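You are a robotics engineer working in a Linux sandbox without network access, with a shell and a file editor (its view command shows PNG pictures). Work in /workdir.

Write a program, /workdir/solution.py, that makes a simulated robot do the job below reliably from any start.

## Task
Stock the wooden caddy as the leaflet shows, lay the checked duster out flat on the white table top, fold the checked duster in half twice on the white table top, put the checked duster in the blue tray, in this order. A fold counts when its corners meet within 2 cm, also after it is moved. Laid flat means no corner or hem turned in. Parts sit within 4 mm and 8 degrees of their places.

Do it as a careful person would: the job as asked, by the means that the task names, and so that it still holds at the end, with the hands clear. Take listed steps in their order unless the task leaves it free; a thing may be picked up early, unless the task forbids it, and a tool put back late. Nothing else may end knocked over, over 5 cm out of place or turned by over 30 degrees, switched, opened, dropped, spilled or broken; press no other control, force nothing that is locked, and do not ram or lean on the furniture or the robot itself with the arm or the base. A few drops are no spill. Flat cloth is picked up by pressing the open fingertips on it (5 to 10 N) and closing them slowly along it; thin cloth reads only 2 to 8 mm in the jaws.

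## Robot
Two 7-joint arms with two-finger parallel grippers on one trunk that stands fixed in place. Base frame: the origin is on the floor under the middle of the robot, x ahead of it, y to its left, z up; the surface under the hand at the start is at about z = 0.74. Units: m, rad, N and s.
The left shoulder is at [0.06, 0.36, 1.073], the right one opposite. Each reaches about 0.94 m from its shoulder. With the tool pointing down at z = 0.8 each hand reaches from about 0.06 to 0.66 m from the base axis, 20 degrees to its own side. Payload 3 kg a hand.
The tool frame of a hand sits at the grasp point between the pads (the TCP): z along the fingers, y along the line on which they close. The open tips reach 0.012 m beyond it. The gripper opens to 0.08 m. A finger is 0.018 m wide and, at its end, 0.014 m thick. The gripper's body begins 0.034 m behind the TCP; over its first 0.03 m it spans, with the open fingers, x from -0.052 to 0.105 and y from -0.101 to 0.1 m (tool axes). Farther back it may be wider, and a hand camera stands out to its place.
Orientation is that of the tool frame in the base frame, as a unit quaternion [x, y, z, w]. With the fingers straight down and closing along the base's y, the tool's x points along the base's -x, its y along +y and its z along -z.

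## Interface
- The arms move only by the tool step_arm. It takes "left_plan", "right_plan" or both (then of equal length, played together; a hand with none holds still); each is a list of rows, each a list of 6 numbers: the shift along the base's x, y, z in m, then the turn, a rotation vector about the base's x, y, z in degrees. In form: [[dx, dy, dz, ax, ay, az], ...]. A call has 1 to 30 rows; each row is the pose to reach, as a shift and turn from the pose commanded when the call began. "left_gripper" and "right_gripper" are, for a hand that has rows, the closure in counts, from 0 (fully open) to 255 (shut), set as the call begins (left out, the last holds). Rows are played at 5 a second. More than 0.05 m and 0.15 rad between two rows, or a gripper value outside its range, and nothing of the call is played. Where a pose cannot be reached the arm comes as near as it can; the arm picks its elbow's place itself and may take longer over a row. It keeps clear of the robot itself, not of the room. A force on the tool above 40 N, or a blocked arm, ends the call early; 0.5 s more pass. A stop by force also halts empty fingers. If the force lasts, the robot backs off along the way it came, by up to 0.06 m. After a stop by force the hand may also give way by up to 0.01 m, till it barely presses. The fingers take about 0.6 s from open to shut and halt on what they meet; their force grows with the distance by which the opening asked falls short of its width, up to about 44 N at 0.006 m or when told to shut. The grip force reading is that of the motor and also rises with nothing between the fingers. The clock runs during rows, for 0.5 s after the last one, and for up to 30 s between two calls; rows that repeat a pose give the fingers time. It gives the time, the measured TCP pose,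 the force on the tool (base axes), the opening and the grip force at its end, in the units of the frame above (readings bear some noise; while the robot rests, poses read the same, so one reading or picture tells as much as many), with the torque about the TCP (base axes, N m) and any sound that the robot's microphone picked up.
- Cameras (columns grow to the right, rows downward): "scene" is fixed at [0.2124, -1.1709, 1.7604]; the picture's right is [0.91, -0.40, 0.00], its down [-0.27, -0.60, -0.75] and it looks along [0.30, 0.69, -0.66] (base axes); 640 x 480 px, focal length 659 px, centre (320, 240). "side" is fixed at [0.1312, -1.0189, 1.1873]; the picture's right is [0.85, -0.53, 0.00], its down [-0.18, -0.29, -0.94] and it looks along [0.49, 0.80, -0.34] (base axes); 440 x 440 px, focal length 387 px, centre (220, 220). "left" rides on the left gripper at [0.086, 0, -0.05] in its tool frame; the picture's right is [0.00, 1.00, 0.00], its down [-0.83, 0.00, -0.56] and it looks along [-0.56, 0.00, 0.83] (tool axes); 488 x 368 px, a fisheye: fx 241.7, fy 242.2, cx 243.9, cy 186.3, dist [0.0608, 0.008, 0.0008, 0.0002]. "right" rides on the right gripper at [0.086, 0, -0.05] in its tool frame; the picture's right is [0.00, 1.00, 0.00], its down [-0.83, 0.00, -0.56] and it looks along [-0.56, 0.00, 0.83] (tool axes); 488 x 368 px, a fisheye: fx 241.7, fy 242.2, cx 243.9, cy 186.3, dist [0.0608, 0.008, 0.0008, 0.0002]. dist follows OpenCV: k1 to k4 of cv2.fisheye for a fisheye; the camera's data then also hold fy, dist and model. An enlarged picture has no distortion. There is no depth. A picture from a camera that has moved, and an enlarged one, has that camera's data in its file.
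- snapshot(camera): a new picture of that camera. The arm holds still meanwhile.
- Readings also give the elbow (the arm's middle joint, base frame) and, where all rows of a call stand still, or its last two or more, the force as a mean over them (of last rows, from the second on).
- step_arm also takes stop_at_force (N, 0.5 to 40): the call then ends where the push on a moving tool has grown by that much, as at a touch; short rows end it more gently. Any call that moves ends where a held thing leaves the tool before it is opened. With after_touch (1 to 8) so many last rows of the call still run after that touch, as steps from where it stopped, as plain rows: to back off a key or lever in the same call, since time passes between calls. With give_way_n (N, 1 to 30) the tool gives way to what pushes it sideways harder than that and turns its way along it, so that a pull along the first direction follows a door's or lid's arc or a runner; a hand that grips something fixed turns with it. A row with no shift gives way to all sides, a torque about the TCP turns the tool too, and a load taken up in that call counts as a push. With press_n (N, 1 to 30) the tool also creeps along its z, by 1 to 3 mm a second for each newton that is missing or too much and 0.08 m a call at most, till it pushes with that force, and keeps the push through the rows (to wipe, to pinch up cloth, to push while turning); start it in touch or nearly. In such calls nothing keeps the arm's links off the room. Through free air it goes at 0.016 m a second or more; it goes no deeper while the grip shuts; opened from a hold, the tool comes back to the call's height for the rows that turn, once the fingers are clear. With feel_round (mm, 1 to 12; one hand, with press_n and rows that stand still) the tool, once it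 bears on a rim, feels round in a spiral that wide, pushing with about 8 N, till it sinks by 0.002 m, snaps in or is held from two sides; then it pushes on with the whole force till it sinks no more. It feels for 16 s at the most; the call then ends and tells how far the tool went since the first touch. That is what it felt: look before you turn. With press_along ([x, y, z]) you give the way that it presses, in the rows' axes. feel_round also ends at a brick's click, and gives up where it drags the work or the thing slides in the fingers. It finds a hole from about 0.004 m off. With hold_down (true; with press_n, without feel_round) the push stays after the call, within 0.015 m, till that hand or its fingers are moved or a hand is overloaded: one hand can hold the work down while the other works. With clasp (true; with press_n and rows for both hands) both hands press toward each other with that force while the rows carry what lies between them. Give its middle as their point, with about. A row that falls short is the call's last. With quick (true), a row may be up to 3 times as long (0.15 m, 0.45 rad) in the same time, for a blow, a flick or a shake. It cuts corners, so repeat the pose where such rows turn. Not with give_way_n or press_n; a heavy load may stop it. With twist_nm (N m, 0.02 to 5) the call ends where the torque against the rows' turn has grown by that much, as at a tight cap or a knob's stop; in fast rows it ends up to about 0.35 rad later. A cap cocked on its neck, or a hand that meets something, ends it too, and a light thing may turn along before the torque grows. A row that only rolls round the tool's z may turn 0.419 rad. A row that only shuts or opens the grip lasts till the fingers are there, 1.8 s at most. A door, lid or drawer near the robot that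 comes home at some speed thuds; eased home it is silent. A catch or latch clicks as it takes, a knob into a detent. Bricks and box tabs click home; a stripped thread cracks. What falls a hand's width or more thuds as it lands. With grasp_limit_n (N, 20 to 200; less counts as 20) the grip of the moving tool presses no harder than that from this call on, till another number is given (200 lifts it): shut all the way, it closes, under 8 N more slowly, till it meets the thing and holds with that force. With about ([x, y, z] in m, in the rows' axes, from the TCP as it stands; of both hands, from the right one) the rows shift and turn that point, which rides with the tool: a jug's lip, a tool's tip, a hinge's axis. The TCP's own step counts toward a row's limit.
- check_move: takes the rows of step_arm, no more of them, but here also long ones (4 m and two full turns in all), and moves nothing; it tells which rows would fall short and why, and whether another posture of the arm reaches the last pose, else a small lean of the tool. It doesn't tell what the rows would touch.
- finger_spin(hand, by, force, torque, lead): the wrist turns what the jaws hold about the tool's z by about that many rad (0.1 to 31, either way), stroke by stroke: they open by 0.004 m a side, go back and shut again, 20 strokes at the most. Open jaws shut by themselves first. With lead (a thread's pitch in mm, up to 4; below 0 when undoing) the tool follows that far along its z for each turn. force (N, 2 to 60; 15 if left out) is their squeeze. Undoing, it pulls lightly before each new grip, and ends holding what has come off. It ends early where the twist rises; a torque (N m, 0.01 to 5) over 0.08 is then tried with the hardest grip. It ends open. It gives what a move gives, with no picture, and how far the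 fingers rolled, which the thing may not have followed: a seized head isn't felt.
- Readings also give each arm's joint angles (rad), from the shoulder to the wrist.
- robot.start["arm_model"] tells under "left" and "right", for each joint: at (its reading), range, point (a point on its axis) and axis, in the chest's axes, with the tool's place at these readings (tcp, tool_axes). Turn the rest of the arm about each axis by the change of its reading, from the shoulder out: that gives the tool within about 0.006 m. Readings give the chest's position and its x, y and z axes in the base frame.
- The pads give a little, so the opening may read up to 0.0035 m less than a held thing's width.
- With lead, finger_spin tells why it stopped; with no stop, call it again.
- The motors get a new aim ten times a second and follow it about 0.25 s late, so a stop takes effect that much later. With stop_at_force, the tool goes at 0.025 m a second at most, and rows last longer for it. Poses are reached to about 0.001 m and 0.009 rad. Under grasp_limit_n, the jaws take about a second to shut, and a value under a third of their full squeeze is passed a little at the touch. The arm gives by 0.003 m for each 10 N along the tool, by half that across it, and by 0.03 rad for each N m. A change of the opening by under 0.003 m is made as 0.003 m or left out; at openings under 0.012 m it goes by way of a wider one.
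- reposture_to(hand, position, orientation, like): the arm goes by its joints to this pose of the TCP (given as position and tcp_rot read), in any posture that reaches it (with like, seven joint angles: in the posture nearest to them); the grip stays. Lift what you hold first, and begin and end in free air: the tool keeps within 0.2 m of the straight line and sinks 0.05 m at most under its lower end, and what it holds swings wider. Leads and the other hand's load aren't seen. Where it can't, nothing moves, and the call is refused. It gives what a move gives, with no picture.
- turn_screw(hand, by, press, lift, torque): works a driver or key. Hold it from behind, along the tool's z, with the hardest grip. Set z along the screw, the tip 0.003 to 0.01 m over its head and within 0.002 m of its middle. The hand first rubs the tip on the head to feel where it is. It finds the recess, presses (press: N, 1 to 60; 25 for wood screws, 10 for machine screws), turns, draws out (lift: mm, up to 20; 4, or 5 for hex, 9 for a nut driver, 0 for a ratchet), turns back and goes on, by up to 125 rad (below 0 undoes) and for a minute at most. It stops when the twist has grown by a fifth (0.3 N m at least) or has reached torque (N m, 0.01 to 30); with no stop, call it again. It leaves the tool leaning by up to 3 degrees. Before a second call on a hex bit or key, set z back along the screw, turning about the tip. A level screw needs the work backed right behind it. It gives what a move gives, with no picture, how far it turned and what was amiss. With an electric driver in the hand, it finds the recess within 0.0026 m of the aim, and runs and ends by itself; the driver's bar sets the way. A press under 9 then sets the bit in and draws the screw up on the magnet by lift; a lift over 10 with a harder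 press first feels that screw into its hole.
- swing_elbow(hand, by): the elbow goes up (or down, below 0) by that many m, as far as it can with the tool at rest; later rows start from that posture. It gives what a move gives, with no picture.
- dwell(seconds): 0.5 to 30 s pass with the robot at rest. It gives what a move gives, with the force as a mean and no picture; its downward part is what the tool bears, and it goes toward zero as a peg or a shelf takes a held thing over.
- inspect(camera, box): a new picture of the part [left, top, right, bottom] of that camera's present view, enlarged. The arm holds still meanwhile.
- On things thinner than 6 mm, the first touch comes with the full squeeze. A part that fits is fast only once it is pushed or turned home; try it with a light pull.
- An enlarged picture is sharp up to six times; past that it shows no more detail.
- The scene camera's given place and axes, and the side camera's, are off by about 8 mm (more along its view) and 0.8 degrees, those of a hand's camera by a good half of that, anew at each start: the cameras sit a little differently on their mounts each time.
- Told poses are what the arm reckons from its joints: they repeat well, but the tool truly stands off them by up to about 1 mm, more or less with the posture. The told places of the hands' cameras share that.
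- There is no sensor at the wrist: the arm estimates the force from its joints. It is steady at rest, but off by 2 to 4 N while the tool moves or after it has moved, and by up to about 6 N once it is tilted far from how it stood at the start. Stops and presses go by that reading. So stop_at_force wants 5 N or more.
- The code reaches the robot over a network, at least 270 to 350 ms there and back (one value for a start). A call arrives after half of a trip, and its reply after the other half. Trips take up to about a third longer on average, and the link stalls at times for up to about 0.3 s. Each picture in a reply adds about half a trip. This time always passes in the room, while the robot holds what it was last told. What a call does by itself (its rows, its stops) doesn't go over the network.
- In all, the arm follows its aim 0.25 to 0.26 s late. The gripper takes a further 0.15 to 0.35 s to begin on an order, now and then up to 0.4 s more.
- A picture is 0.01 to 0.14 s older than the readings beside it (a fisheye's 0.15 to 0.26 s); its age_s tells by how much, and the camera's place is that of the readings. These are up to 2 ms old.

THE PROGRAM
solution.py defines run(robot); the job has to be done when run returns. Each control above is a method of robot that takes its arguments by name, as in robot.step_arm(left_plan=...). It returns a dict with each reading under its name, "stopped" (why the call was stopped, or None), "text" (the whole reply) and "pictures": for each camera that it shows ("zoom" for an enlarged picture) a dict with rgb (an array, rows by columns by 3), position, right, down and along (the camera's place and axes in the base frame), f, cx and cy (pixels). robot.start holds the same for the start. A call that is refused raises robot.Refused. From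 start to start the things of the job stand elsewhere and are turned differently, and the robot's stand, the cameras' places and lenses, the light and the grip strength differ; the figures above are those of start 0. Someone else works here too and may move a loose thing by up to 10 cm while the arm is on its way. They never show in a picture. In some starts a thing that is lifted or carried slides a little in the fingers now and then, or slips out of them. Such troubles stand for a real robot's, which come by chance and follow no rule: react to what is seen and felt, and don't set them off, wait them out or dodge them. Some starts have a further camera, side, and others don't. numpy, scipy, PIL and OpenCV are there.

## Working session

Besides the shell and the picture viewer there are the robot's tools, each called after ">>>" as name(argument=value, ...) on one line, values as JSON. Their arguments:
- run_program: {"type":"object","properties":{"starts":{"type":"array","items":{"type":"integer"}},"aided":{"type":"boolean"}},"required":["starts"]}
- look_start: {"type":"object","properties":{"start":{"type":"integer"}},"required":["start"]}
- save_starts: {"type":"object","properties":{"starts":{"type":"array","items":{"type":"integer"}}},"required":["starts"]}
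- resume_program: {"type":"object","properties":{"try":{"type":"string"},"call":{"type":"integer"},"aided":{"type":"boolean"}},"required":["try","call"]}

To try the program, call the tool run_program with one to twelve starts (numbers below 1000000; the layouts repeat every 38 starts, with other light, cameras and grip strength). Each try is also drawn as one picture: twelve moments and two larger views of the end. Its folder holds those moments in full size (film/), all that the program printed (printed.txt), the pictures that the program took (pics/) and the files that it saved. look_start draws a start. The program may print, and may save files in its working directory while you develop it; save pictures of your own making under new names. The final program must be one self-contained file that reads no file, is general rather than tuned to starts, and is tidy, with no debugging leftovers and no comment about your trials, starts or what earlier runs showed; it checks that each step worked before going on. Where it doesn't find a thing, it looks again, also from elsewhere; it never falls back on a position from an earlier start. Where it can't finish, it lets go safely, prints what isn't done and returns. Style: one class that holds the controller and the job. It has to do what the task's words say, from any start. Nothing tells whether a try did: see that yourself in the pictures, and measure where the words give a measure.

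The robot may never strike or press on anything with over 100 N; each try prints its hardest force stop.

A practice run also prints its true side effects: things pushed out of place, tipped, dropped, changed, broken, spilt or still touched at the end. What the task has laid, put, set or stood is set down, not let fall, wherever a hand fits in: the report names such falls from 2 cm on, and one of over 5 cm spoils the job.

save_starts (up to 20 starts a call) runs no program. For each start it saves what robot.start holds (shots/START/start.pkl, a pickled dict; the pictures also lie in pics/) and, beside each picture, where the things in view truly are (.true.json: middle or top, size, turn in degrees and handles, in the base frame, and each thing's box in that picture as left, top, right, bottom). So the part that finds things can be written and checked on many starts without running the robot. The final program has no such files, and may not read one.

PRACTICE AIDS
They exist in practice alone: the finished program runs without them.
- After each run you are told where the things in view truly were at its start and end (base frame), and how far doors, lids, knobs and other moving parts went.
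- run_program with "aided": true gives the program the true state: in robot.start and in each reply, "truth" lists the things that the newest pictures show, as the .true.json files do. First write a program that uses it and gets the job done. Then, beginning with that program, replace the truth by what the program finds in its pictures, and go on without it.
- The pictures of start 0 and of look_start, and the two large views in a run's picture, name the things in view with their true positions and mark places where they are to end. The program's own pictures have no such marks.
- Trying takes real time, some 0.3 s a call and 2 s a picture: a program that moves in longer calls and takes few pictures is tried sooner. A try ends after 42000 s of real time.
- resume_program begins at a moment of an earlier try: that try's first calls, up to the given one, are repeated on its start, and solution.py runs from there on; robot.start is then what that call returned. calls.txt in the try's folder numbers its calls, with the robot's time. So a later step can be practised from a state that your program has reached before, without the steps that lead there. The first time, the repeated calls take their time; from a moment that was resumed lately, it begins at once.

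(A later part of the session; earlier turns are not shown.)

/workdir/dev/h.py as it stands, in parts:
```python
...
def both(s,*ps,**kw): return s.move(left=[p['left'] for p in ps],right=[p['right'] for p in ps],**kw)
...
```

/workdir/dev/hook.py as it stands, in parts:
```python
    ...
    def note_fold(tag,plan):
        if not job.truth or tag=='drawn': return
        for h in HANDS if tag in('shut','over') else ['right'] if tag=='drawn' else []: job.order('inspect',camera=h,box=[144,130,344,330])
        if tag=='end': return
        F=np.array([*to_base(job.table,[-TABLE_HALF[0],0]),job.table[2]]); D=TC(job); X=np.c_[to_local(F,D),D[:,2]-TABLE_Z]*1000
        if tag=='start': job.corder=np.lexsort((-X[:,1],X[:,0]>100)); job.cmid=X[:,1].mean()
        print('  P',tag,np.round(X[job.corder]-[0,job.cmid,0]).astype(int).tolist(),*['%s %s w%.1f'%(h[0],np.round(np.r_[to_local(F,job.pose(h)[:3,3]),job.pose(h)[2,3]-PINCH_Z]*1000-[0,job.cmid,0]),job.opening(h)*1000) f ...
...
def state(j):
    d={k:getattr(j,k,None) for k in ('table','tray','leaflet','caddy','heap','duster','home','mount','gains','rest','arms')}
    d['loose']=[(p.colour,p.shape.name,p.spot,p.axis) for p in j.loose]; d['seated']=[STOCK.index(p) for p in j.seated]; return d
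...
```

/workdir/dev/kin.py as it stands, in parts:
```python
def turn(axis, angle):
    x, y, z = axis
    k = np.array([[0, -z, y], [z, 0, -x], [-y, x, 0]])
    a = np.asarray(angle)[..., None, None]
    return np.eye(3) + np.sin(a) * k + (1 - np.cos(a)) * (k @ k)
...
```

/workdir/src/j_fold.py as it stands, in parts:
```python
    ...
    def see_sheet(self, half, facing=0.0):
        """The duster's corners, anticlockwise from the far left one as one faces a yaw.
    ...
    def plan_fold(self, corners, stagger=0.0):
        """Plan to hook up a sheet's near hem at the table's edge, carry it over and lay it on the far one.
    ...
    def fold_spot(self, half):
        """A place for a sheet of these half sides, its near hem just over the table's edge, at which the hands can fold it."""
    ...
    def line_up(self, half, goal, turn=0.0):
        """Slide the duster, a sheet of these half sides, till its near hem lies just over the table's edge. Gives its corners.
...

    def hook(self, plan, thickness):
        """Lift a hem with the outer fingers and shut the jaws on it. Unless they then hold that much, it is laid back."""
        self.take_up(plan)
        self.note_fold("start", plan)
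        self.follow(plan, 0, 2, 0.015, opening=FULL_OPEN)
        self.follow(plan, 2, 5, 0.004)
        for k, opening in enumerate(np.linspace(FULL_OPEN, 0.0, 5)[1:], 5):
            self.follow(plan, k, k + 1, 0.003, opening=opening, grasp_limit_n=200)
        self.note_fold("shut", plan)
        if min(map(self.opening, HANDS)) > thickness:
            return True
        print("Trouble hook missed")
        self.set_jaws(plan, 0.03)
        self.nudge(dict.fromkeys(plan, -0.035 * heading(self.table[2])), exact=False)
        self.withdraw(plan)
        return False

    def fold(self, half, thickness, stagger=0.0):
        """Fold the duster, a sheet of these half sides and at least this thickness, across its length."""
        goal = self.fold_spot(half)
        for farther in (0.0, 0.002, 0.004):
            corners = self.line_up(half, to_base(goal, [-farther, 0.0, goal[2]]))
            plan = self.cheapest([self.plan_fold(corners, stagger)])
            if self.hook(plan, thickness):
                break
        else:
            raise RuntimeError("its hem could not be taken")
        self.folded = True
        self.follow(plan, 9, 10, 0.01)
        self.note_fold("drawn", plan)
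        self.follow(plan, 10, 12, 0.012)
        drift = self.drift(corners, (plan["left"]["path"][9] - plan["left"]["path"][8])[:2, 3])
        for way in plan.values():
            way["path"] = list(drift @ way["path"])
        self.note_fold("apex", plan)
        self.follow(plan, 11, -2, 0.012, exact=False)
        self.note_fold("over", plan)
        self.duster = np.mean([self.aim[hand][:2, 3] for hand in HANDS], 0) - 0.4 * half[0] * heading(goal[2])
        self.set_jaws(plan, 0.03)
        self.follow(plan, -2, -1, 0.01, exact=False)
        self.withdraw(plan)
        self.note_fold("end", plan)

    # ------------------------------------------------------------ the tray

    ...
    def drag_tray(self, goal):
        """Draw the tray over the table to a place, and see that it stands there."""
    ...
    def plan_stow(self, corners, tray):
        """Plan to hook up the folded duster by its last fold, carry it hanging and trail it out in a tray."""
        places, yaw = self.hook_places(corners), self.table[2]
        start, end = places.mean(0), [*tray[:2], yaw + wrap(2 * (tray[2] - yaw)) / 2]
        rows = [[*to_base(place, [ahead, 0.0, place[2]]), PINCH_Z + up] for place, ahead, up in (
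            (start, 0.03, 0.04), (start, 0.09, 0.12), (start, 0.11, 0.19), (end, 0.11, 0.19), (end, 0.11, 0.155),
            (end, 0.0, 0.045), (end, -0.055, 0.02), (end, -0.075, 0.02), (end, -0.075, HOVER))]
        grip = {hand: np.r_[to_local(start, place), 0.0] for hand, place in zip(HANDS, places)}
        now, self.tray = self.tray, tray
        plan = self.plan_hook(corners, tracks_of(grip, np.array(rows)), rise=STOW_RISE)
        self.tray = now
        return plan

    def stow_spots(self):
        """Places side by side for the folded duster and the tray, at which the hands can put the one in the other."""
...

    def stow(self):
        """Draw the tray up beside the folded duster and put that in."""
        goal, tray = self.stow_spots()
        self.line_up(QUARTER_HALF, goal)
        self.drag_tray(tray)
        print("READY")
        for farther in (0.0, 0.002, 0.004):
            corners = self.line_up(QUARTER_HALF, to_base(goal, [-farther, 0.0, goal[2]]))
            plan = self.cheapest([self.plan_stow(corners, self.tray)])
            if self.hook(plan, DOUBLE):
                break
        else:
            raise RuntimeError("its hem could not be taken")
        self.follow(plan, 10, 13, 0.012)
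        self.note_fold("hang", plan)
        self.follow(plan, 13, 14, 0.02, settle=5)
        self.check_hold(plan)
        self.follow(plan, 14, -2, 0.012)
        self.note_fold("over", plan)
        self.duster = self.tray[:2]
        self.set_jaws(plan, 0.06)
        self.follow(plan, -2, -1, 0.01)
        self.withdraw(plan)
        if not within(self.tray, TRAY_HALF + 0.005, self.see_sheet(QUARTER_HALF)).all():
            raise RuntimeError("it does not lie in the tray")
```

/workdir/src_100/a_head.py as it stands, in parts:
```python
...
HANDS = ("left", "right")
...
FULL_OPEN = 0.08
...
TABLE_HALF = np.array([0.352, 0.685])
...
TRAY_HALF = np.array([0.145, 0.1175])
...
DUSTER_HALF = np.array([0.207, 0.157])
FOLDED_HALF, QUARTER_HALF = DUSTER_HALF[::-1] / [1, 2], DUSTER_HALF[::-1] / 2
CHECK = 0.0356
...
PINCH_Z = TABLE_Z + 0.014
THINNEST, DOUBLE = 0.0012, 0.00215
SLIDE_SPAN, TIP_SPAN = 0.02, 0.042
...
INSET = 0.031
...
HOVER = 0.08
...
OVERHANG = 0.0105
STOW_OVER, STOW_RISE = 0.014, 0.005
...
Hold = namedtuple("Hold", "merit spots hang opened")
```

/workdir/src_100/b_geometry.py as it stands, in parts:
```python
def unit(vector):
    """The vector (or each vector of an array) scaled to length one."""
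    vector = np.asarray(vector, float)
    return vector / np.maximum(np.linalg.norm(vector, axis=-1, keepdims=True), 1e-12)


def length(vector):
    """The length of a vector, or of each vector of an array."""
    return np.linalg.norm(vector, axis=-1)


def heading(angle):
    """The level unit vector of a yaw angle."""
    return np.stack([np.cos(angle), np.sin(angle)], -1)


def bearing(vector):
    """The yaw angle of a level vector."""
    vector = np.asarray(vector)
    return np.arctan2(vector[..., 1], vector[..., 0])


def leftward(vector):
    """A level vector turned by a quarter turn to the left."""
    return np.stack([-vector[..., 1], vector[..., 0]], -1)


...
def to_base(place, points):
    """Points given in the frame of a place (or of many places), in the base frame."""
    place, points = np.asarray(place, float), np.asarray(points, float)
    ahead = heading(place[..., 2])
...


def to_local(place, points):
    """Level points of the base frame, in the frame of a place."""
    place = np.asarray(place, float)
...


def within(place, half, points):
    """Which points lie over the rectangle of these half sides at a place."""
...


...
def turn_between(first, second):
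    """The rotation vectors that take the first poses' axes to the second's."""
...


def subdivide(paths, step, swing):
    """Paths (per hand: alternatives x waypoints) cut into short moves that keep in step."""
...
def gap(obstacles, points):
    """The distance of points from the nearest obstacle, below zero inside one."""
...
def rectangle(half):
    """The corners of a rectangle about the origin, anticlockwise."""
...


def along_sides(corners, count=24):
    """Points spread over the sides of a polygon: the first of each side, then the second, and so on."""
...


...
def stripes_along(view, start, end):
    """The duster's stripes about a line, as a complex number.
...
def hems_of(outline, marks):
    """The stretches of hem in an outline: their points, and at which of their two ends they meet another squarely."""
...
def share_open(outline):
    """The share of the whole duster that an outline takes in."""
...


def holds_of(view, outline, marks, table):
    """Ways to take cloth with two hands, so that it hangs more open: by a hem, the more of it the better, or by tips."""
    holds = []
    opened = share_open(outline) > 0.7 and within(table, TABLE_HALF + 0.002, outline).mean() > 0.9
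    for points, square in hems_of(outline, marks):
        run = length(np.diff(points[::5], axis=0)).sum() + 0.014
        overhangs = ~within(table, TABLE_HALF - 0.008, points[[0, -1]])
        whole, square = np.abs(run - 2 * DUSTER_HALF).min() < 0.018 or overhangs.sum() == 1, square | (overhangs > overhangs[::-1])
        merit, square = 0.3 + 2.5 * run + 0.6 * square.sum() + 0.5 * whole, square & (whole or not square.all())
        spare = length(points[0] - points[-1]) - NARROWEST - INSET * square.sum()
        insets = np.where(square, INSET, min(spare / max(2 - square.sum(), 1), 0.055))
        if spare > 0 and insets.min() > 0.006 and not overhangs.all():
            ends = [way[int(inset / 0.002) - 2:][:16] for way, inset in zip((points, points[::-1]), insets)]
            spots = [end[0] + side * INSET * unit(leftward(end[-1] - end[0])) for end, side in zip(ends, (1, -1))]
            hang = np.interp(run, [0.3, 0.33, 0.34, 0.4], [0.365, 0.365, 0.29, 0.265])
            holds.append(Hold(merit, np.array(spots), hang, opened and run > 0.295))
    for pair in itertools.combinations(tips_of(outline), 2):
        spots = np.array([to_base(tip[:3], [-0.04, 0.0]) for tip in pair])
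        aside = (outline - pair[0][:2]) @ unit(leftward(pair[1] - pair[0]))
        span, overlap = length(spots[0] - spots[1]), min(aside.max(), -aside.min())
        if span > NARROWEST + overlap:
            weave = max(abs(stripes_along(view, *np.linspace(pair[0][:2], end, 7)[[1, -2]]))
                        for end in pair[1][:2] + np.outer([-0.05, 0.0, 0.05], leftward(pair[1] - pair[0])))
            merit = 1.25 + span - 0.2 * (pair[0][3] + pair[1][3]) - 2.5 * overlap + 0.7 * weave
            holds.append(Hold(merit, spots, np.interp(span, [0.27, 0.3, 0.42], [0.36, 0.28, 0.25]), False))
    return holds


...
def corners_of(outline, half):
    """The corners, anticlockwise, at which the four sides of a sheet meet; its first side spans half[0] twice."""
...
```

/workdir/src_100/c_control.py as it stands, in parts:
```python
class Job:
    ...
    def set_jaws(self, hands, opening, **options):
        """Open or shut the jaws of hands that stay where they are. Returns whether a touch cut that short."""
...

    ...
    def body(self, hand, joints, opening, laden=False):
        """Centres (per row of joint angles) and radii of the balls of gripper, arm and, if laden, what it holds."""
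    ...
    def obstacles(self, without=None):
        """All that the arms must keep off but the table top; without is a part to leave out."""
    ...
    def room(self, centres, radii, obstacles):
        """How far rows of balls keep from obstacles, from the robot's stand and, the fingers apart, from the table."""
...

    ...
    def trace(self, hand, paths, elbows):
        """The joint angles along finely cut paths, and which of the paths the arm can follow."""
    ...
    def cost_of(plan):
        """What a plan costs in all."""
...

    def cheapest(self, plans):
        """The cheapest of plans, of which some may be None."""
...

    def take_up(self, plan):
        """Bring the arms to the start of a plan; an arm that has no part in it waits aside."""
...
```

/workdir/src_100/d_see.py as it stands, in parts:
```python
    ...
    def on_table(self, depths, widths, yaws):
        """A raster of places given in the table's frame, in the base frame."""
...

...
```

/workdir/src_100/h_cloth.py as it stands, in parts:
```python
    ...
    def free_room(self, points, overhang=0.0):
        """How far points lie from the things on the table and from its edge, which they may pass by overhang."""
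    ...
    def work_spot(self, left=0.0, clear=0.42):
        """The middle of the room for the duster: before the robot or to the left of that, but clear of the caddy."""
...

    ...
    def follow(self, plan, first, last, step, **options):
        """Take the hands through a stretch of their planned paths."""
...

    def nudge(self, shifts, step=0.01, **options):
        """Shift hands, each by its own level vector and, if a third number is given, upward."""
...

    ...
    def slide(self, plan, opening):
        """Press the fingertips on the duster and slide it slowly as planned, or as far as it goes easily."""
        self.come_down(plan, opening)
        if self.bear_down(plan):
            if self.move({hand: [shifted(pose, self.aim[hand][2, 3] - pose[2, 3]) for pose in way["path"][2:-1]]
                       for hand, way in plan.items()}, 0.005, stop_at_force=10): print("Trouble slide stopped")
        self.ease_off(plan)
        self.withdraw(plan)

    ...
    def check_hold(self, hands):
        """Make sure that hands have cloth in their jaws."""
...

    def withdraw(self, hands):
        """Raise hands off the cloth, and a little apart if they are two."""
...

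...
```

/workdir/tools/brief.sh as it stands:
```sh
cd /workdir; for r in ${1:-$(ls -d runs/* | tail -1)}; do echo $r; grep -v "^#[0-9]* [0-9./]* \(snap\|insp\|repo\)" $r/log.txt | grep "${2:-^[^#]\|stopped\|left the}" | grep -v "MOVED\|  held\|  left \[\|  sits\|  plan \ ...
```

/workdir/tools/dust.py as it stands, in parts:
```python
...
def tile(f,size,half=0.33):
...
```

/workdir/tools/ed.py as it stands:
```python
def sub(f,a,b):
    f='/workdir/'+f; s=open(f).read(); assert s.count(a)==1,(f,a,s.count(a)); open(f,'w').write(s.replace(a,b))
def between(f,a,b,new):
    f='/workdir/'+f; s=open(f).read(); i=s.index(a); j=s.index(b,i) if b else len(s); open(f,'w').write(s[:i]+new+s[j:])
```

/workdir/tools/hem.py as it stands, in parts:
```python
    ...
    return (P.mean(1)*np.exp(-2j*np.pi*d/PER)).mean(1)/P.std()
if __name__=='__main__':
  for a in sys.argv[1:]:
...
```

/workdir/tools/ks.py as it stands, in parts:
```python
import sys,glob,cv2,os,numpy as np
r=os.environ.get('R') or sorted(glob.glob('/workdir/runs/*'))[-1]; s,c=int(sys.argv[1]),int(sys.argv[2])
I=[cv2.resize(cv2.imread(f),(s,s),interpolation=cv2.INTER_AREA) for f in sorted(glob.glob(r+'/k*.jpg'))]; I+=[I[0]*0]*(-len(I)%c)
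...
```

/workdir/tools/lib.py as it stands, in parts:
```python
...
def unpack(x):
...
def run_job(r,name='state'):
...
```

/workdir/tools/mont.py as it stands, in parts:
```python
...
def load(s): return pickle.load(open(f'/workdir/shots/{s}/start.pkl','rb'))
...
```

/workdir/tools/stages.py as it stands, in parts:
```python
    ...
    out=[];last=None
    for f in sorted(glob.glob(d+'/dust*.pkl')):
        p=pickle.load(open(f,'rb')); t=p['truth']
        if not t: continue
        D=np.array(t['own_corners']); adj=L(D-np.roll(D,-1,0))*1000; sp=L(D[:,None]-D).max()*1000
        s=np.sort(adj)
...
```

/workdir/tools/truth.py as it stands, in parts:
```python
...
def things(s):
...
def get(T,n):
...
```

```bash
cd /workdir && grep -h "^X\|overhangs\|excess" runs/099_*/log.txt | cut -c1-150; grep -n "QUARTER\|STOW" src/*.py | cut -c1-120
```

```text
  excess [3.2815 5.2092 4.9233 6.9667]
  excess [4.3445 7.1575 4.1512 4.9421]
  overhangs [12.4745 16.1408]
  excess [4.3543 6.4698 3.6382 4.5933]
  overhangs [10.9621 12.5542]
X == O 0.0115
X start B1 x-12 [[6, -2, 0], [4, 5, 7], [12, 6, 17]] w 80.0 30.2
X shut B1 x8 [[1, -1, -8], [0, 5, 2], [1, 6, 2]] w 4.7 5.3
X laid B1 x9 [[-1, -1, -8], [0, 5, 2], [2, 7, 1]] w 4.4 4.7
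  excess [4.2807 5.6176 3.5312 7.0785]
  overhangs [12.4232 19.3116]
  excess [4.2796 5.4289 3.538  6.7731]
  overhangs [11.6062 12.2936]
X == O 0.0115
X start B1 x-12 [[4, -1, -2], [1, 6, 5], [6, 7, 13]] w 80.0 30.4
X shut B1 x6 [[2, 0, -9], [0, 6, 2], [2, 7, 2]] w 5.1 4.8
X laid B1 x9 [[-1, 0, -10], [0, 6, 0], [2, 8, 1]] w 4.5 4.6
  excess [2.7158 5.6902 4.8488 7.9453]
  overhangs [18.27   18.7537]
  excess [2.7557 5.0304 4.5868 8.0007]
  overhangs [10.8411 10.9584]
X == A 0.0115
X start B1 x-11 [[5, 0, -1], [2, 7, 4], [7, 6, 17]] w 80.0 30.4
X shut B1 x12 [[2, 1, -9], [0, 5, 2], [2, 7, 3]] w 4.6 4.3
X laid B1 x8 [[0, 1, -10], [1, 6, 1], [3, 8, 2]] w 4.4 4.2
  excess [3.3836 5.2754 4.1203 8.1673]
  overhangs [19.6012 14.5201]
  excess [3.387  4.4044 4.7991 8.0497]
  overhangs [11.3349 10.6443]
X == A 0.0115
X start B1 x-11 [[6, 1, -1], [1, 7, 4], [7, 7, 16]] w 79.9 30.1
X shut B1 x13 [[1, 2, -8], [0, 6, 4], [1, 7, 5]] w 4.5 3.2
X laid B1 x8 [[-1, 2, -8], [1, 7, 4], [2, 8, 5]] w 4.2 3.1
X end B1 x-17 [[6, 2, -2], [1, 8, 4], [7, 8, 18]] w 30.2 30.1
src/a_head.py:46:FOLDED_HALF, QUARTER_HALF = DUSTER_HALF[::-1] / [1, 2], DUSTER_HALF[::-1] / 2
src/a_head.py:63:STOW_OVER, STOW_RISE = 0.014, 0.005
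src/j_fold.py:228:        plan = self.plan_hook(corners, tracks_of(grip, np.array(rows)), rise=STOW_RISE)
src/j_fold.py:236:            place = self.on_table([QUARTER_HALF[0] - STOW_OVER - TABLE_HALF[0]], [along], [0.0])[0]
src/j_fold.py:237:            corners = to_base(place, rectangle(QUARTER_HALF))
src/j_fold.py:246:        self.line_up(QUARTER_HALF, goal)
src/j_fold.py:250:            corners = self.line_up(QUARTER_HALF, to_base(goal, [-farther, 0.0, goal[2]]))
src/j_fold.py:266:        if not within(self.tray, TRAY_HALF + 0.005, self.see_sheet(QUARTER_HALF)).all():
src/k_run.py:39:        self.see_sheet(QUARTER_HALF)
```

```bash
cd /workdir && python3 tools/stages.py "runs/094*" "runs/097*" "runs/091*" "runs/092*" "runs/093*" | cut -c1-520
```

```text
091_start148 04:H 4 6 | 06:Q [2 9 5 6] z[4 6 7 3] =9 | 07:Q [3 9 6 6] z[4 6 7 3] =9
092_start148 04:H 10 18 | 05:H 9 18 | 06:H 10 18 | 07:Q [29 15 29 22] z[1 1 3 1] =35 | 08:Q [29 14 28 22] z[1 1 3 1] =35
093_start148 04:H 3 4 | 06:H 3 3 | 07:Q [2 8 7 1] z[4 6 6 3] =8 | 08:Q [3 9 8 2] z[4 6 6 2] =9 | 10:Q [2 13 11 2] z[8 10 10 7] =13 | 11:Q [2 12 11 2] z[8 10 10 6] =12
094_start160 10:H 3 18 | 11:H 3 19 | 12:Q [10 13 9 3] z[1 7 5 2] =13 | 13:Q [10 13 9 3] z[1 7 5 2] =12 | 15:Q [31 12 25 8] z[5 9 8 10] =33
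094_start168 14:H 6 7 | 15:H 5 6 | 16:Q [10 3 16 21] z[4 3 1 14] =20 | 17:Q [11 3 15 20] z[4 3 1 13] =19 | 19:Q [9 11 18 18] z[8 7 5 16] =21
094_start180 09:H 2 8 | 10:H 2 7 | 11:Q [3 2 12 13] z[4 3 1 10] =12 | 12:Q [2 3 10 11] z[4 3 1 9] =11 | 14:Q [3 1 18 19] z[8 6 5 13] =18 | 15:Q [2 3 16 17] z[8 7 5 12] =16
094_start181 17:H 3 6 | 18:H 3 5 | 19:H 3 7 | 20:Q [11 13 10 2] z[6 6 10 5] =12 | 21:Q [10 12 11 1] z[6 6 9 5] =12 | 23:Q [4 18 19 4] z[10 10 12 9] =19 | 24:Q [5 18 19 5] z[10 10 11 9] =19
094_start183 12:H 10 14 | 13:H 10 15 | 14:H 7 16 | 15:H 7 15 | 16:Q [29 24 11 5] z[1 12 15 6] =29 | 17:Q [28 23 11 5] z[1 11 14 6] =28 | 19:Q [32 32 9 3] z[6 12 14 9] =32 | 20:Q [31 31 9 2] z[6 12 14 8] =31
094_start185 10:H 4 13 | 11:H 3 13 | 12:H 4 12 | 13:Q [12 6 3 15] z[9 1 3 6] =14 | 14:Q [11 6 4 14] z[8 1 3 6] =14 | 16:Q [18 5 4 20] z[13 5 7 10] =20
094_start189 09:H 3 7 | 10:H 4 6 | 12:H 6 7 | 13:H 6 6 | 14:Q [8 6 6 8] z[7 1 2 7] =10 | 15:Q [8 7 5 8] z[7 1 2 6] =10 | 17:Q [33 27 12 15] z[10 5 7 12] =32 | 30:Q [33 31 14 20] z[25 1 30 42] =42 | 31:Q [40 40 31 15] z[3 1 2 3] =40
097_start148 01:H 5 5 | 02:H 4 7 | 03:Q [8 12 18 6] z[2 6 16 1] =18 | 04:Q [9 12 18 6] z[2 6 16 1] =18 | 06:Q [6 24 27 7] z[6 10 20 5] =27
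```

View /workdir/view/a.png

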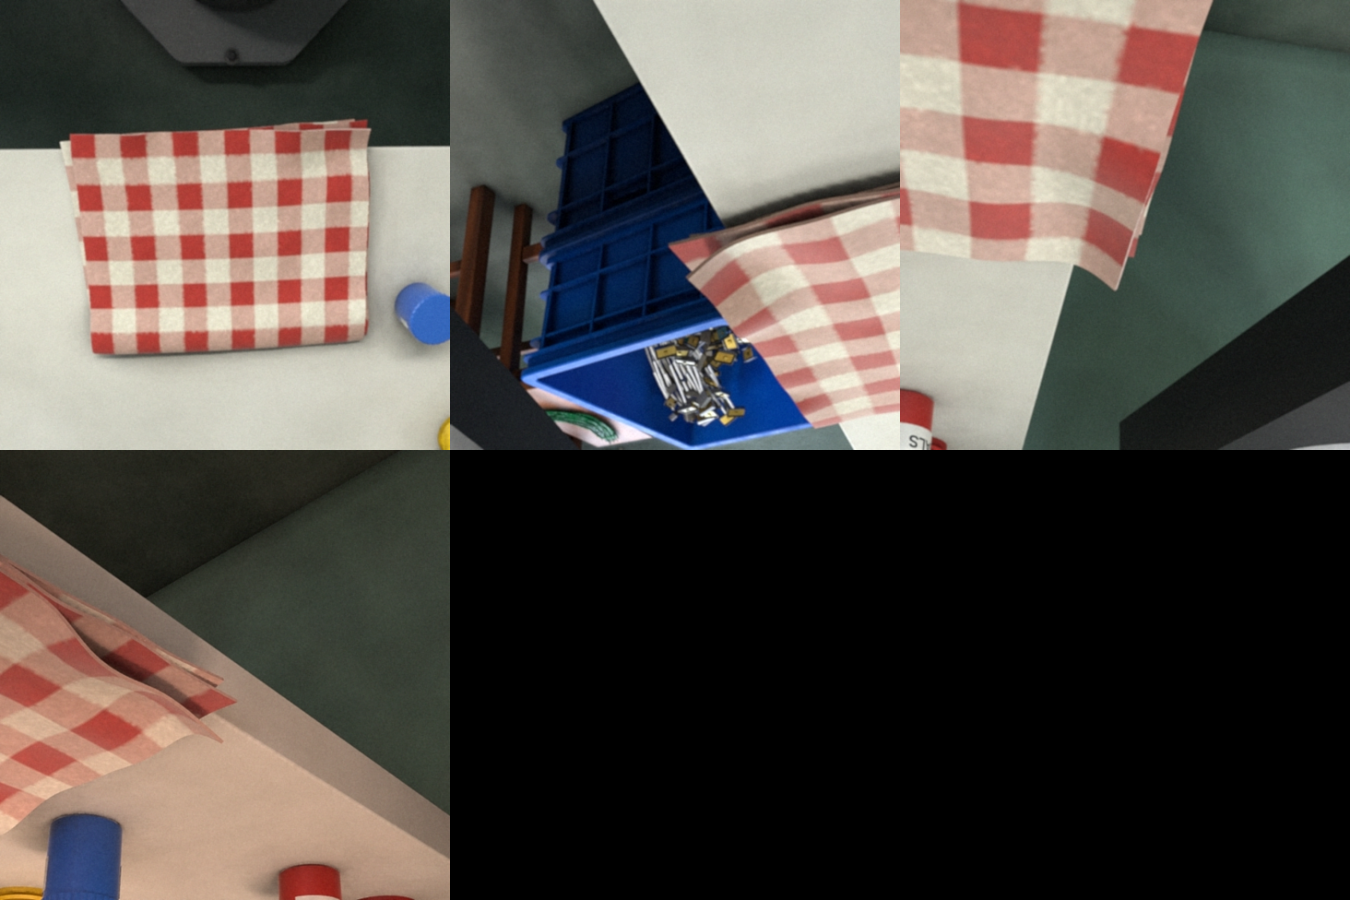

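```bash
cd /workdir && cat > /tmp/e2.py <<'EOF'
exec(open('tools/ed.py').read())
f='src/j_fold.py'
between(f,"    def hook(self","        self.folded = True",'''    def take_hem(self, half, goal, planner, thickness):
        """Line a sheet up at a goal, lift its near hem with the outer fingers and shut the jaws on at least that thickness.

        planner gives the plan for the sheet's corners. Returns both.
        """
        for farther in (0.0, 0.002, 0.004):
            corners = self.line_up(half, to_base(goal, [-farther, 0.0, goal[2]]), 0.7)
            plan = self.cheapest([planner(corners)])
            self.take_up(plan)
            self.note_fold("start", plan)
            self.follow(plan, 0, 2, 0.015, opening=FULL_OPEN)
            self.follow(plan, 2, 5, 0.004)
            for k, opening in enumerate(np.linspace(FULL_OPEN, 0.0, 5)[1:], 5):
                self.follow(plan, k, k + 1, 0.003, opening=opening, grasp_limit_n=200)
            self.note_fold("shut", plan)
            if min(map(self.opening, HANDS)) > thickness:
                return corners, plan
            print("Trouble hook missed")
            self.set_jaws(plan, 0.03)
            self.nudge(dict.fromkeys(plan, -0.035 * heading(self.table[2])), exact=False)
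            self.withdraw(plan)
        raise RuntimeError("its hem could not be taken")

    def leave_hem(self, plan):
        """Open the jaws and draw the lower fingers out from under a hem, as the end of a plan has it."""
        self.note_fold("over", plan)
        self.set_jaws(plan, 0.03)
        self.follow(plan, -2, -1, 0.01, exact=False)
        self.withdraw(plan)

    def fold(self, half, thickness, stagger=0.0):
        """Fold the duster, a sheet of these half sides and at least this thickness, across its length."""
        goal = self.fold_spot(half)
        corners, plan = self.take_hem(half, goal, lambda seen: self.plan_fold(seen, stagger), thickness)
''')
between(f,'''        self.note_fold("over", plan)
        self.duster = np.mean''',"    # ------------------------------------------------------------ the tray",
'''        self.duster = np.mean([self.aim[hand][:2, 3] for hand in HANDS], 0) - 0.4 * half[0] * heading(goal[2])
        self.leave_hem(plan)

''')
sub(f,'"""Plan to hook up the folded duster by its last fold,','"""Plan to hook up the folded duster by its hems,')
sub(f,"(end, 0.0, 0.045), (end, -0.055, 0.02), (end, -0.075, 0.02), (end, -0.075, HOVER))]","(end, 0.0, 0.048), (end, -0.055, 0.015), (end, -0.09, 0.016), (end, -0.09, HOVER))]")
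sub(f,"rise=STOW_RISE","rise=0.003")
sub(f,"QUARTER_HALF[0] - STOW_OVER -","QUARTER_HALF[0] - OVERHANG - 0.001 -")
between(f,"    def stow(self",None,'''    def stow(self):
        """Turn the folded duster's hems to the table's edge, draw the tray up beside it and put it in."""
        goal, tray = self.stow_spots()
        self.line_up(QUARTER_HALF, goal, np.pi)
        self.drag_tray(tray)
        print("READY")
        _, plan = self.take_hem(QUARTER_HALF, goal, lambda seen: self.plan_stow(seen, self.tray), FOURFOLD)
        self.follow(plan, 10, 13, 0.012)
        self.note_fold("hang", plan)
        self.follow(plan, 13, 14, 0.02, settle=5)
        self.check_hold(plan)
        self.follow(plan, 14, -2, 0.012)
        self.duster = self.tray[:2]
        self.leave_hem(plan)
        if not within(self.tray, TRAY_HALF + 0.005, self.see_sheet(QUARTER_HALF)).all():
            raise RuntimeError("it does not lie in the tray")
''')
sub('src/a_head.py',"STOW_OVER, STOW_RISE = 0.014, 0.005\n","")
sub('src/a_head.py',"THINNEST, DOUBLE = 0.0012, 0.00215","THINNEST, DOUBLE, FOURFOLD = 0.0012, 0.00215, 0.003")
f='src/h_cloth.py'
sub(f,'''as planned, or as far as it goes easily."""
        self.come_down(plan, opening)''','''as planned, or as far as it goes easily. Gives its turn."""
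        self.come_down(plan, opening)''')
sub(f,'''        self.withdraw(plan)

    def come_down''','''        self.withdraw(plan)
        return next(turn_between(way["path"][1], self.aim[hand])[2] for hand, way in plan.items())

    def come_down''')
EOF
python3 /tmp/e2.py; cat > tools/mis.py <<'EOF'
from lib import *
import sys
def rows(pat):
    for d in sorted(glob.glob('/workdir/runs/'+pat)):
        last=None
        for f in sorted(glob.glob(d+'/dust*.pkl')):
            p=pickle.load(open(f,'rb')); t=p['truth']
            if not t: continue
            D=np.array(t['own_corners']); adj=length(D-np.roll(D,-1,0))*1000; sp=length(D[:,None]-D).max()*1000; s=np.sort(adj)
            k='Q' if sp<70 else 'H' if s[1]<45 and s[2]>280 else None
            if k and k!=last: yield f,k,unpack(p),D
            last=k
if __name__=='__main__':
  for pat in sys.argv[1:]:
    for f,k,p,D in rows(pat):
        half=QUARTER_HALF if k=='Q' else FOLDED_HALF[::-1]; T=p['state']['table']; v=p['views'][-1]
        C=corners_of(p['outline'],half); C=np.roll(C,2*((C[0]-C[1])@heading(T[2])<0),0)
        ex=(length(C-np.roll(C,-1,0))-np.tile(2*half,2))*1000
        F=np.array([*C[1:3].mean(0),bearing(leftward(C[2]-C[1]))]); X=np.c_[to_local(F,D),D[:,2]-.74]*1000
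        z=[stripes_along(v,*to_base(F,np.array([[2*half[0]-0.04,s*(half[1]-0.05)+0.0356],[2*half[0]-0.04,s*(half[1]-0.05)-0.0356]]))) for s in (1,-1)]
        w=[stripes_along(v,*to_base(F,np.array([[x-0.0178,0],[x+0.0178,0]]))) for x in (0.035,2*half[0]-0.03)]
        X=X[np.lexsort((X[:,2],X[:,1]<0))]
        e=np.round(np.r_[X[1,:2]-X[0,:2],X[3,:2]-X[2,:2]] if k=='H' else (X[1:,:2]-X[0,:2]).ravel()).astype(int)
        print(f[14:-4].replace('start','').replace('dust',''),k,'ex',np.round(ex).astype(int),'ph',np.round(np.angle(np.array(z)**2)/2/np.pi*CHECK*1000).astype(int),np.abs(z).round(1),'lat %d'%(np.angle(w[1]/w[0])/2/np.pi*CHECK*1000),'true',e,'x',np.round(X[:,0]-2000*half[0]).astype(int))
EOF
cd tools; python3 mis.py "08[3-9]*" "09[0-8]*"
```

```text
083_148/01 H ex [4 5 4 6] ph [-8 -6] [1. 1.] lat 0 true [ 0 -5  1  5] x [-203 -203 -204 -203]
084_148/01 H ex [4 5 5 6] ph [-8 -5] [1. 1.] lat 0 true [ 0 -5  1  5] x [-203 -203 -203 -202]
085_148/01 H ex [4 5 5 6] ph [-8 -6] [1. 1.] lat 0 true [ 0 -5  1  5] x [-203 -203 -203 -202]
085_148/03 Q ex [ 1  8 21 13] ph [ -8 -16] [0.9 0.7] lat 10 true [-37 -17 -34 -21 -18   2] x [ 19 -19 -15   1]
086_148/01 H ex [4 5 5 6] ph [-8 -6] [1. 1.] lat 0 true [ 0 -5  1  5] x [-203 -203 -203 -202]
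087_148/01 H ex [4 5 5 6] ph [-8 -5] [1. 1.] lat 0 true [ 0 -5  1  5] x [-203 -203 -203 -202]
090_148/03 H ex [ 3 10  0  5] ph [ 2 -6] [1. 1.] lat -4 true [ 3 -8 -2 -2] x [-1  1 -3 -5]
090_148/05 Q ex [ 2  9 17  7] ph [-12   0] [1.  0.9] lat 5 true [-7 -2 22 14  7 11] x [-14 -21   8  -7]
091_148/04 H ex [ 0 10  0  9] ph [-4 -7] [1. 1.] lat 0 true [ 0  4 -3 -6] x [-2 -2 -3 -6]
091_148/06 Q ex [ 8  6  3 -1] ph [ -9 -11] [1. 1.] lat -2 true [ 6 -3  6 -2 -3  1] x [-1  5  5 -3]
092_148/04 H ex [ 1 10  4 12] ph [3 6] [1. 1.] lat 0 true [-15   9   4  -8] x [  0 -16  -5   0]
092_148/07 Q ex [ 7 11 15 17] ph [10 12] [1.  0.9] lat 2 true [  6  28 -21   7   7  14] x [  1   7 -20   7]
093_148/04 H ex [-1  8  1  5] ph [-4 -1] [1.  0.9] lat 0 true [ 0 -4  2 -2] x [-3 -3 -4 -2]
093_148/07 Q ex [4 4 3 2] ph [-15 -11] [1. 1.] lat 0 true [ 1  0  2  1 -5  3] x [ 0  1  2 -5]
094_160/10 H ex [ 5 12  4  4] ph [2 0] [0.9 1. ] lat 2 true [ 12 -11  -3  -1] x [-9  3  4  1]
094_160/12 Q ex [1 6 2 4] ph [-14  17] [0.9 0.8] lat -4 true [ 1 -3 -1  5 -3 -8] x [ 2  3  1 -2]
094_168/14 H ex [ 1 10  0  2] ph [ 1 -4] [1. 1.] lat 0 true [-3 -1 -2 -1] x [ 2  0  0 -2]
094_168/16 Q ex [5 8 3 5] ph [ 13 -10] [1.  0.9] lat 2 true [-1 -2 10 -2 -7  5] x [ -5  -5   5 -12]
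094_180/09 H ex [4 9 2 3] ph [6 2] [1. 1.] lat 0 true [ 6 -4  2  0] x [-3  3 -1  1]
094_180/11 Q ex [5 4 2 2] ph [-10 -12] [0.8 0.9] lat -2 true [ 1  1  4  1 -6 -4] x [ 2  3  6 -4]
094_181/17 H ex [1 9 5 4] ph [-4  5] [1.  0.9] lat 0 true [-4  0  3 -1] x [-2 -6 -4 -1]
094_181/20 Q ex [ 6  5 -1  2] ph [-15  16] [0.9 0.9] lat -2 true [-1  2  1 -9 -9 -2] x [ 1  0  3 -8]
094_183/12 H ex [-1 11  4 -4] ph [9 2] [1.  0.9] lat 2 true [14 -2  6  1] x [-13   1  -4   2]
094_183/16 Q ex [7 4 4 3] ph [ 5 10] [0.6 0.4] lat -12 true [  0   2 -17 -21   1  -5] x [  3   3 -14   4]
094_185/10 H ex [ 3 13  1  3] ph [ 15 -11] [0.9 0.9] lat 2 true [-12  -4  -4  -1] x [  2 -10  -1  -5]
094_185/13 Q ex [6 6 4 3] ph [-10 -10] [0.9 0.9] lat -1 true [ 2 -5  3 -6 -8  3] x [ 3  4  5 -5]
094_189/09 H ex [-1  9  0  4] ph [-7 -1] [1. 1.] lat 0 true [-2 -3 -2 -7] x [-2 -4 -1 -3]
094_189/14 Q ex [7 3 1 5] ph [ -7 -11] [0.9 0.9] lat -2 true [ 6 -1 -1  5  6  2] x [1 7 0 7]
097_148/01 H ex [4 5 4 6] ph [-8 -6] [1. 1.] lat 0 true [ 0 -5  1  5] x [-203 -203 -204 -203]
097_148/03 Q ex [3 5 4 8] ph [-6 -8] [1. 1.] lat 0 true [ 6 -2  2 -7 -6 -8] x [ 0  6  2 -5]
098_148/01 Q ex [3 6 5 7] ph [-6 -7] [1. 1.] lat 0 true [ 6 -2  1 -8 -5 -8] x [ 1  6  2 -4]
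```

```bash
cd /workdir && cat > /tmp/e3.py <<'EOF'
exec(open('tools/ed.py').read())
f='src/b_geometry.py'
sub(f,'''    for points, square in hems_of(outline, marks):
        run =''','''    if opened and share_open(outline) > 0.96:
        corners = corners_of(outline, DUSTER_HALF)
        tucks = (length(outline - corners[:, None]).min(1) - 0.007).clip(0, 0.015)
        spots = corners + INSET * sum(unit(np.roll(corners, way, 0) - corners) for way in (1, -1))
        holds += [Hold(3.0 - 0.2 * (k % 2) + 70 * tucks[[k, k - 3]].sum(), spots[[k, k - 3]], 0.265 + 0.1 * (k % 2), True)
                  for k in range(4)]
    for points, square in hems_of(outline, marks):
        run =''')
EOF
python3 /tmp/e3.py; cat > tools/t175.py <<'EOF'
from lib import *
j=run_job('/workdir/runs/094_start175'); E=np.array([*to_base(j.table,[-TABLE_HALF[0],0]),j.table[2]]); loc=lambda p:np.round(to_local(E,p),3)
print(j.table,'caddy',loc(j.caddy),'tray',loc(j.tray),'leaf',loc(j.leaflet),'robot',loc([0,0]),[ (p.colour,loc(p.spot)) for p in j.loose],len(j.seated),loc(j.work_spot()))
j.tray=j.on_table([-0.15],[-0.54],[0.0])[0]
for half in (DUSTER_HALF,FOLDED_HALF):
  for y in np.arange(-0.3,0.3,0.03):
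    place=j.on_table([half[0]-OVERHANG-TABLE_HALF[0]],[y],[0.0])[0]; C=to_base(place,rectangle(half)); p=j.plan_fold(C)
    print('%.2f room %.3f'%(y,j.free_room(along_sides(C),1).min()),p and round(j.cost_of(p),1))
EOF
cd tools; python3 t175.py; grep -n "Trouble\|STAGE\|flat" ../runs/094_start175/log.txt | head -30
```

```text
[ 0.6414 -0.1502 -0.1145] caddy [0.354 0.34 ] tray [ 0.216 -0.434] leaf [0.467 0.319] robot [-0.302  0.076] [] 10 [ 0.172 -0.08 ]
-0.30 room -0.035 None
-0.27 room -0.005 None
-0.24 room 0.025 None
-0.21 room 0.055 None
-0.18 room 0.085 None
-0.15 room 0.115 None
-0.12 room 0.104 None
-0.09 room 0.086 None
-0.06 room 0.076 None
-0.03 room 0.073 None
-0.00 room 0.052 None
0.03 room 0.022 None
0.06 room -0.006 1.0
0.09 room -0.034 None
0.12 room -0.062 None
0.15 room -0.064 None
0.18 room -0.062 None
0.21 room -0.059 None
0.24 room -0.058 None
0.27 room -0.040 None
-0.30 room 0.019 None
-0.27 room 0.049 None
-0.24 room 0.079 None
-0.21 room 0.109 None
-0.18 room 0.139 None
-0.15 room 0.169 None
-0.12 room 0.199 None
-0.09 room 0.199 None
-0.06 room 0.174 1.4
-0.03 room 0.144 1.3
-0.00 room 0.114 1.3
0.03 room 0.084 None
0.06 room 0.054 0.6
0.09 room 0.024 None
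0.12 room -0.005 None
0.15 room -0.023 None
0.18 room -0.023 None
0.21 room -0.023 None
0.24 room -0.023 None
0.27 room -0.023 None
219:STAGE stocked 175
306:Trouble in laying the duster out: it is not in the fingers
740:  flat True
741:STAGE flat
742:Trouble with the duster: there is no place at which the hands can fold it
748:  flat True
749:STAGE flat
750:Trouble with the duster: there is no place at which the hands can fold it
755:  flat True
756:STAGE flat
757:Trouble with the duster: there is no place at which the hands can fold it
762:  flat True
763:STAGE flat
764:Trouble with the duster: there is no place at which the hands can fold it
769:  flat True
770:STAGE flat
771:Trouble with the duster: there is no place at which the hands can fold it
776:  flat True
777:STAGE flat
778:Trouble with the duster: there is no place at which the hands can fold it
```

```bash
cd /workdir && cat > tools/why.py <<'EOF'
def why(j):
    plan=j.plan
    def logged(choices,opening=FULL_OPEN,margin=0.01,obstacles=None,swings=(0.0,-0.7,0.7)):
        r=plan(choices,opening,margin,obstacles,swings); obs=j.obstacles() if obstacles is None else obstacles
        fine=subdivide({h:np.array([p for _,p in o]) for h,o in choices.items()},0.06,0.35); out=[]
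        for h,o in choices.items():
            idx,el=np.tile(np.arange(len(o)),len(swings)),np.repeat(swings,len(o)); course,able=j.trace(h,fine[h][idx],el)
            if not able.any():
                far=max(k for k in range(0,fine[h].shape[1]) if k==0 or j.trace(h,fine[h][idx][:,:k],el)[1].any()); out+=[h,'reach stops at %d/%d'%(far,fine[h].shape[1]),fine[h][0,far,:3,3].round(2)]; continue
            c,rad=j.body(h,course[able].reshape(-1,7),opening); c=c.reshape(able.sum(),course.shape[1],-1,3); room=j.room(c,rad,obs); b=room.min(1).argmax(); k=room[b].argmin()
            each=np.array([gap([ob],c[b,k])-rad for ob in obs])
            out+=[h,'able %d ok %d best %.3f at %d/%d obs %s %.3f'%(able.sum(),(room.min(1)>=margin).sum(),room[b,k],k,room.shape[1],np.unravel_index(each.argmin(),each.shape),each.min())]
        print('   why',bool(r),*out); return r
    j.plan=logged
EOF
cat > tools/t175.py <<'EOF'
from lib import *
exec(open('why.py').read())
j=run_job('/workdir/runs/094_start175'); why(j)
j.tray=j.on_table([-0.15],[-0.54],[0.0])[0]
for half in (DUSTER_HALF,):
  for y in np.arange(-0.09,0.1,0.03):
    place=j.on_table([half[0]-OVERHANG-TABLE_HALF[0]],[y],[0.0])[0]; C=to_base(place,rectangle(half)); p=j.plan_fold(C)
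    print('%.2f room %.3f'%(y,j.free_room(along_sides(C),1).min()),p and round(j.cost_of(p),1), C[1:3].round(2).tolist())
for h in HANDS: print(j.arms[h]['low'],j.arms[h]['high'])
EOF
cd tools; python3 t175.py | sed 's/np.int64//g'
```

```text
   why False left able 34 ok 34 best 0.034 at 10/25 obs ((1), (27)) 0.230 right reach stops at 1/25 [ 0.27 -0.34  0.78]
   why False left able 28 ok 28 best 0.020 at 11/29 obs ((1), (27)) 0.241 right reach stops at 1/29 [ 0.27 -0.34  0.78]
   why False left able 34 ok 34 best 0.034 at 3/25 obs ((14), (16)) 0.239 right reach stops at 1/25 [ 0.27 -0.34  0.78]
-0.09 room 0.086 None [[0.29, -0.04], [0.25, -0.35]]
   why False left able 27 ok 21 best 0.026 at 3/25 obs ((14), (16)) 0.234 right reach stops at 2/25 [ 0.28 -0.31  0.75]
   why False left able 26 ok 26 best 0.020 at 11/29 obs ((1), (27)) 0.238 right reach stops at 2/29 [ 0.28 -0.31  0.75]
-0.06 room 0.076 None [[0.29, -0.01], [0.26, -0.32]]
   why False left able 26 ok 7 best 0.005 at 22/25 obs ((2), (1)) 0.005 right reach stops at 12/25 [ 0.31 -0.28  0.79]
   why False left able 24 ok 24 best 0.020 at 11/29 obs ((1), (27)) 0.236 right reach stops at 11/29 [ 0.19 -0.27  0.76]
-0.03 room 0.073 None [[0.3, 0.02], [0.26, -0.29]]
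   why False left able 27 ok 0 best -0.011 at 22/25 obs ((4), (16)) -0.011 right able 4 ok 4 best 0.011 at 2/25 obs ((11), (25)) 0.182
   why False left able 24 ok 20 best 0.019 at 11/29 obs ((1), (28)) 0.183 right reach stops at 12/29 [ 0.14 -0.23  0.76]
0.00 room 0.052 None [[0.3, 0.05], [0.26, -0.26]]
   why False left able 26 ok 0 best -0.016 at 22/25 obs ((4), (16)) -0.016 right able 10 ok 10 best 0.020 at 2/25 obs ((11), (23)) 0.255
   why False left able 20 ok 20 best 0.019 at 11/28 obs ((1), (27)) 0.233 right reach stops at 13/28 [ 0.15 -0.2   0.77]
0.03 room 0.022 None [[0.3, 0.08], [0.27, -0.23]]
   why False left able 23 ok 0 best -0.024 at 22/25 obs ((4), (16)) -0.024 right able 13 ok 13 best 0.024 at 2/25 obs ((11), (23)) 0.264
   why True left able 13 ok 13 best 0.011 at 25/28 obs ((14), (1)) 0.011 right able 4 ok 4 best 0.016 at 12/28 obs ((11), (23)) 0.347
0.06 room -0.006 1.0 [[0.31, 0.11], [0.27, -0.21]]
   why False left able 14 ok 0 best -0.026 at 21/24 obs ((4), (16)) -0.026 right able 12 ok 12 best 0.026 at 2/24 obs ((11), (23)) 0.292
   why False left able 10 ok 0 best -0.006 at 25/28 obs ((23), (1)) -0.006 right able 9 ok 9 best 0.016 at 12/28 obs ((11), (23)) 0.371
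0.09 room -0.034 None [[0.31, 0.14], [0.27, -0.18]]
[-2.8223 -1.6879 -2.8223  0.1447 -2.8223 -0.536  -3.6077] [2.8223 1.6879 2.8223 2.9969 2.8223 3.0841 2.0369]
[-2.8223 -1.6879 -2.8223  0.1447 -2.8223 -0.536  -3.6077] [2.8223 1.6879 2.8223 2.9969 2.8223 3.0841 2.0369]
```

```bash
cd /workdir && cat > tools/stand.py <<'EOF'
from lib import *
seen={}
for d in sorted(glob.glob('/workdir/runs/*/state.pkl')):
    s=int(d.split('start')[-1].split('/')[0])
    if s<38 or s in seen: continue
    st=pickle.load(open(d,'rb'))
    if st.get('table') is None or st.get('caddy') is None: continue
    T=TR.things(s%38); t=TR.get(T,'white table top'); t0=np.array([*t.get('centre',t.get('top'))[:2],np.radians(t['yaw']+90)]); c=TR.get(T,'wooden caddy')
    seen[s]=1; print(s,s%38,(to_local(st['table'],[0,0])-to_local(t0,[0,0])).round(3),round(st['table'][2]-t0[2],3),'caddy',(to_local(st['table'],st['caddy'])-to_local(t0,c['centre'])).round(3))
EOF
cd tools; python3 stand.py; cat feas.py; ls ../shots | wc -l
```

```text
38 0 [0.002 0.004] 0.007 caddy [ 0.006 -0.004]
39 1 [-0.001  0.006] 0.005 caddy [0.006 0.002]
40 2 [-0.002 -0.006] -0.008 caddy [-0.001 -0.003]
42 4 [-0.     0.003] 0.004 caddy [ 0.004 -0.002]
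43 5 [-0.003  0.003] 0.005 caddy [ 0.    -0.001]
44 6 [-0.    -0.004] -0.007 caddy [-0.003 -0.001]
45 7 [0.001 0.004] 0.005 caddy [ 0.003 -0.001]
47 9 [-0.001  0.005] 0.009 caddy [ 0.003 -0.009]
69 31 [-0.002  0.   ] -0.0 caddy [-0.002 -0.004]
103 27 [-0.002 -0.002] -0.006 caddy [-0.004  0.001]
110 34 [-0.    -0.004] -0.006 caddy [-0.003  0.   ]
112 36 [ 0.001 -0.004] -0.005 caddy [-0.001 -0.001]
116 2 [-0.   -0.01] -0.016 caddy [-0.007  0.002]
141 27 [-0.002 -0.004] -0.01 caddy [-0.007  0.001]
148 34 [-0.002 -0.009] -0.013 caddy [-0.007  0.   ]
150 36 [ 0.    -0.002] -0.003 caddy [-0.001 -0.001]
78 2 [-0.002 -0.003] -0.004 caddy [-0.003  0.001]
154 2 [-0.    -0.005] -0.006 caddy [-0.002  0.   ]
160 8 [0.   0.01] 0.011 caddy [ 0.006 -0.002]
163 11 [ 0.    -0.006] -0.01 caddy [-0.004  0.   ]
168 16 [-0.001 -0.003] -0.005 caddy [0.    0.002]
175 23 [0.    0.005] 0.008 caddy [0.004 0.001]
177 25 [-0.001  0.007] 0.006 caddy [ 0.003 -0.008]
178 26 [ 0.001 -0.001] -0.001 caddy [0.001 0.002]
180 28 [-0.002 -0.005] -0.007 caddy [-0.003 -0.002]
181 29 [-0.003  0.003] 0.005 caddy [-0.004  0.001]
183 31 [-0.002  0.002] 0.0 caddy [0.002 0.   ]
185 33 [-0.001  0.007] 0.008 caddy [ 0.001 -0.001]
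189 37 [-0.002  0.002] -0.001 caddy [0.001 0.   ]
from lib import *
import sys
def one(s):
    j=truth_job(s); j.loose=[]; j.seated=list(STOCK); home=j.tray; j.tray=j.on_table([-0.15],[-0.54],[0.0])[0]; out=['%2d'%s]
    E=np.array([*to_base(j.table,[-TABLE_HALF[0],0]),j.table[2]]); loc=lambda p:np.round(to_local(E,p),2)
    out+=['work',loc(j.work_spot())[1]]
    H2=DUSTER_HALF[::-1]/[1,2]
    def sh(a,b,half):
        p=j.plan_shove(a,b,half)
        return 'NONE' if not p else '%.2f/%.1f'%(length(p['left']['path'][1][:2,3]-p['right']['path'][1][:2,3]),j.cost_of(p))
    try:
        st=np.array([*to_base(E,[0.192,loc(j.work_spot())[1]]),E[2]-np.pi/2])
        for H in (DUSTER_HALF,H2):
            t=time.time(); g=j.fold_spot(H); p=j.plan_fold(to_base(g,rectangle(H)))
            out+=['| g',loc(g)[1],'d%.2f'%j.draw,[int(w['index']) for w in p.values()],'tilt',*['%.2f'%np.arccos(min(1,-w["path"][-2][2,2])) for w in p.values()],'%.0fs'%(time.time()-t),sh(st,g,H),sh(g,g+[0.003,0,0],H)]
            st=np.array([*to_base(g,[0.1035-j.draw,0]),E[2]-np.pi/2])
    except RuntimeError as e: out+=[str(e)]
    print(*out,flush=True)
for s in map(int,sys.argv[1:]): one(s)
38
```

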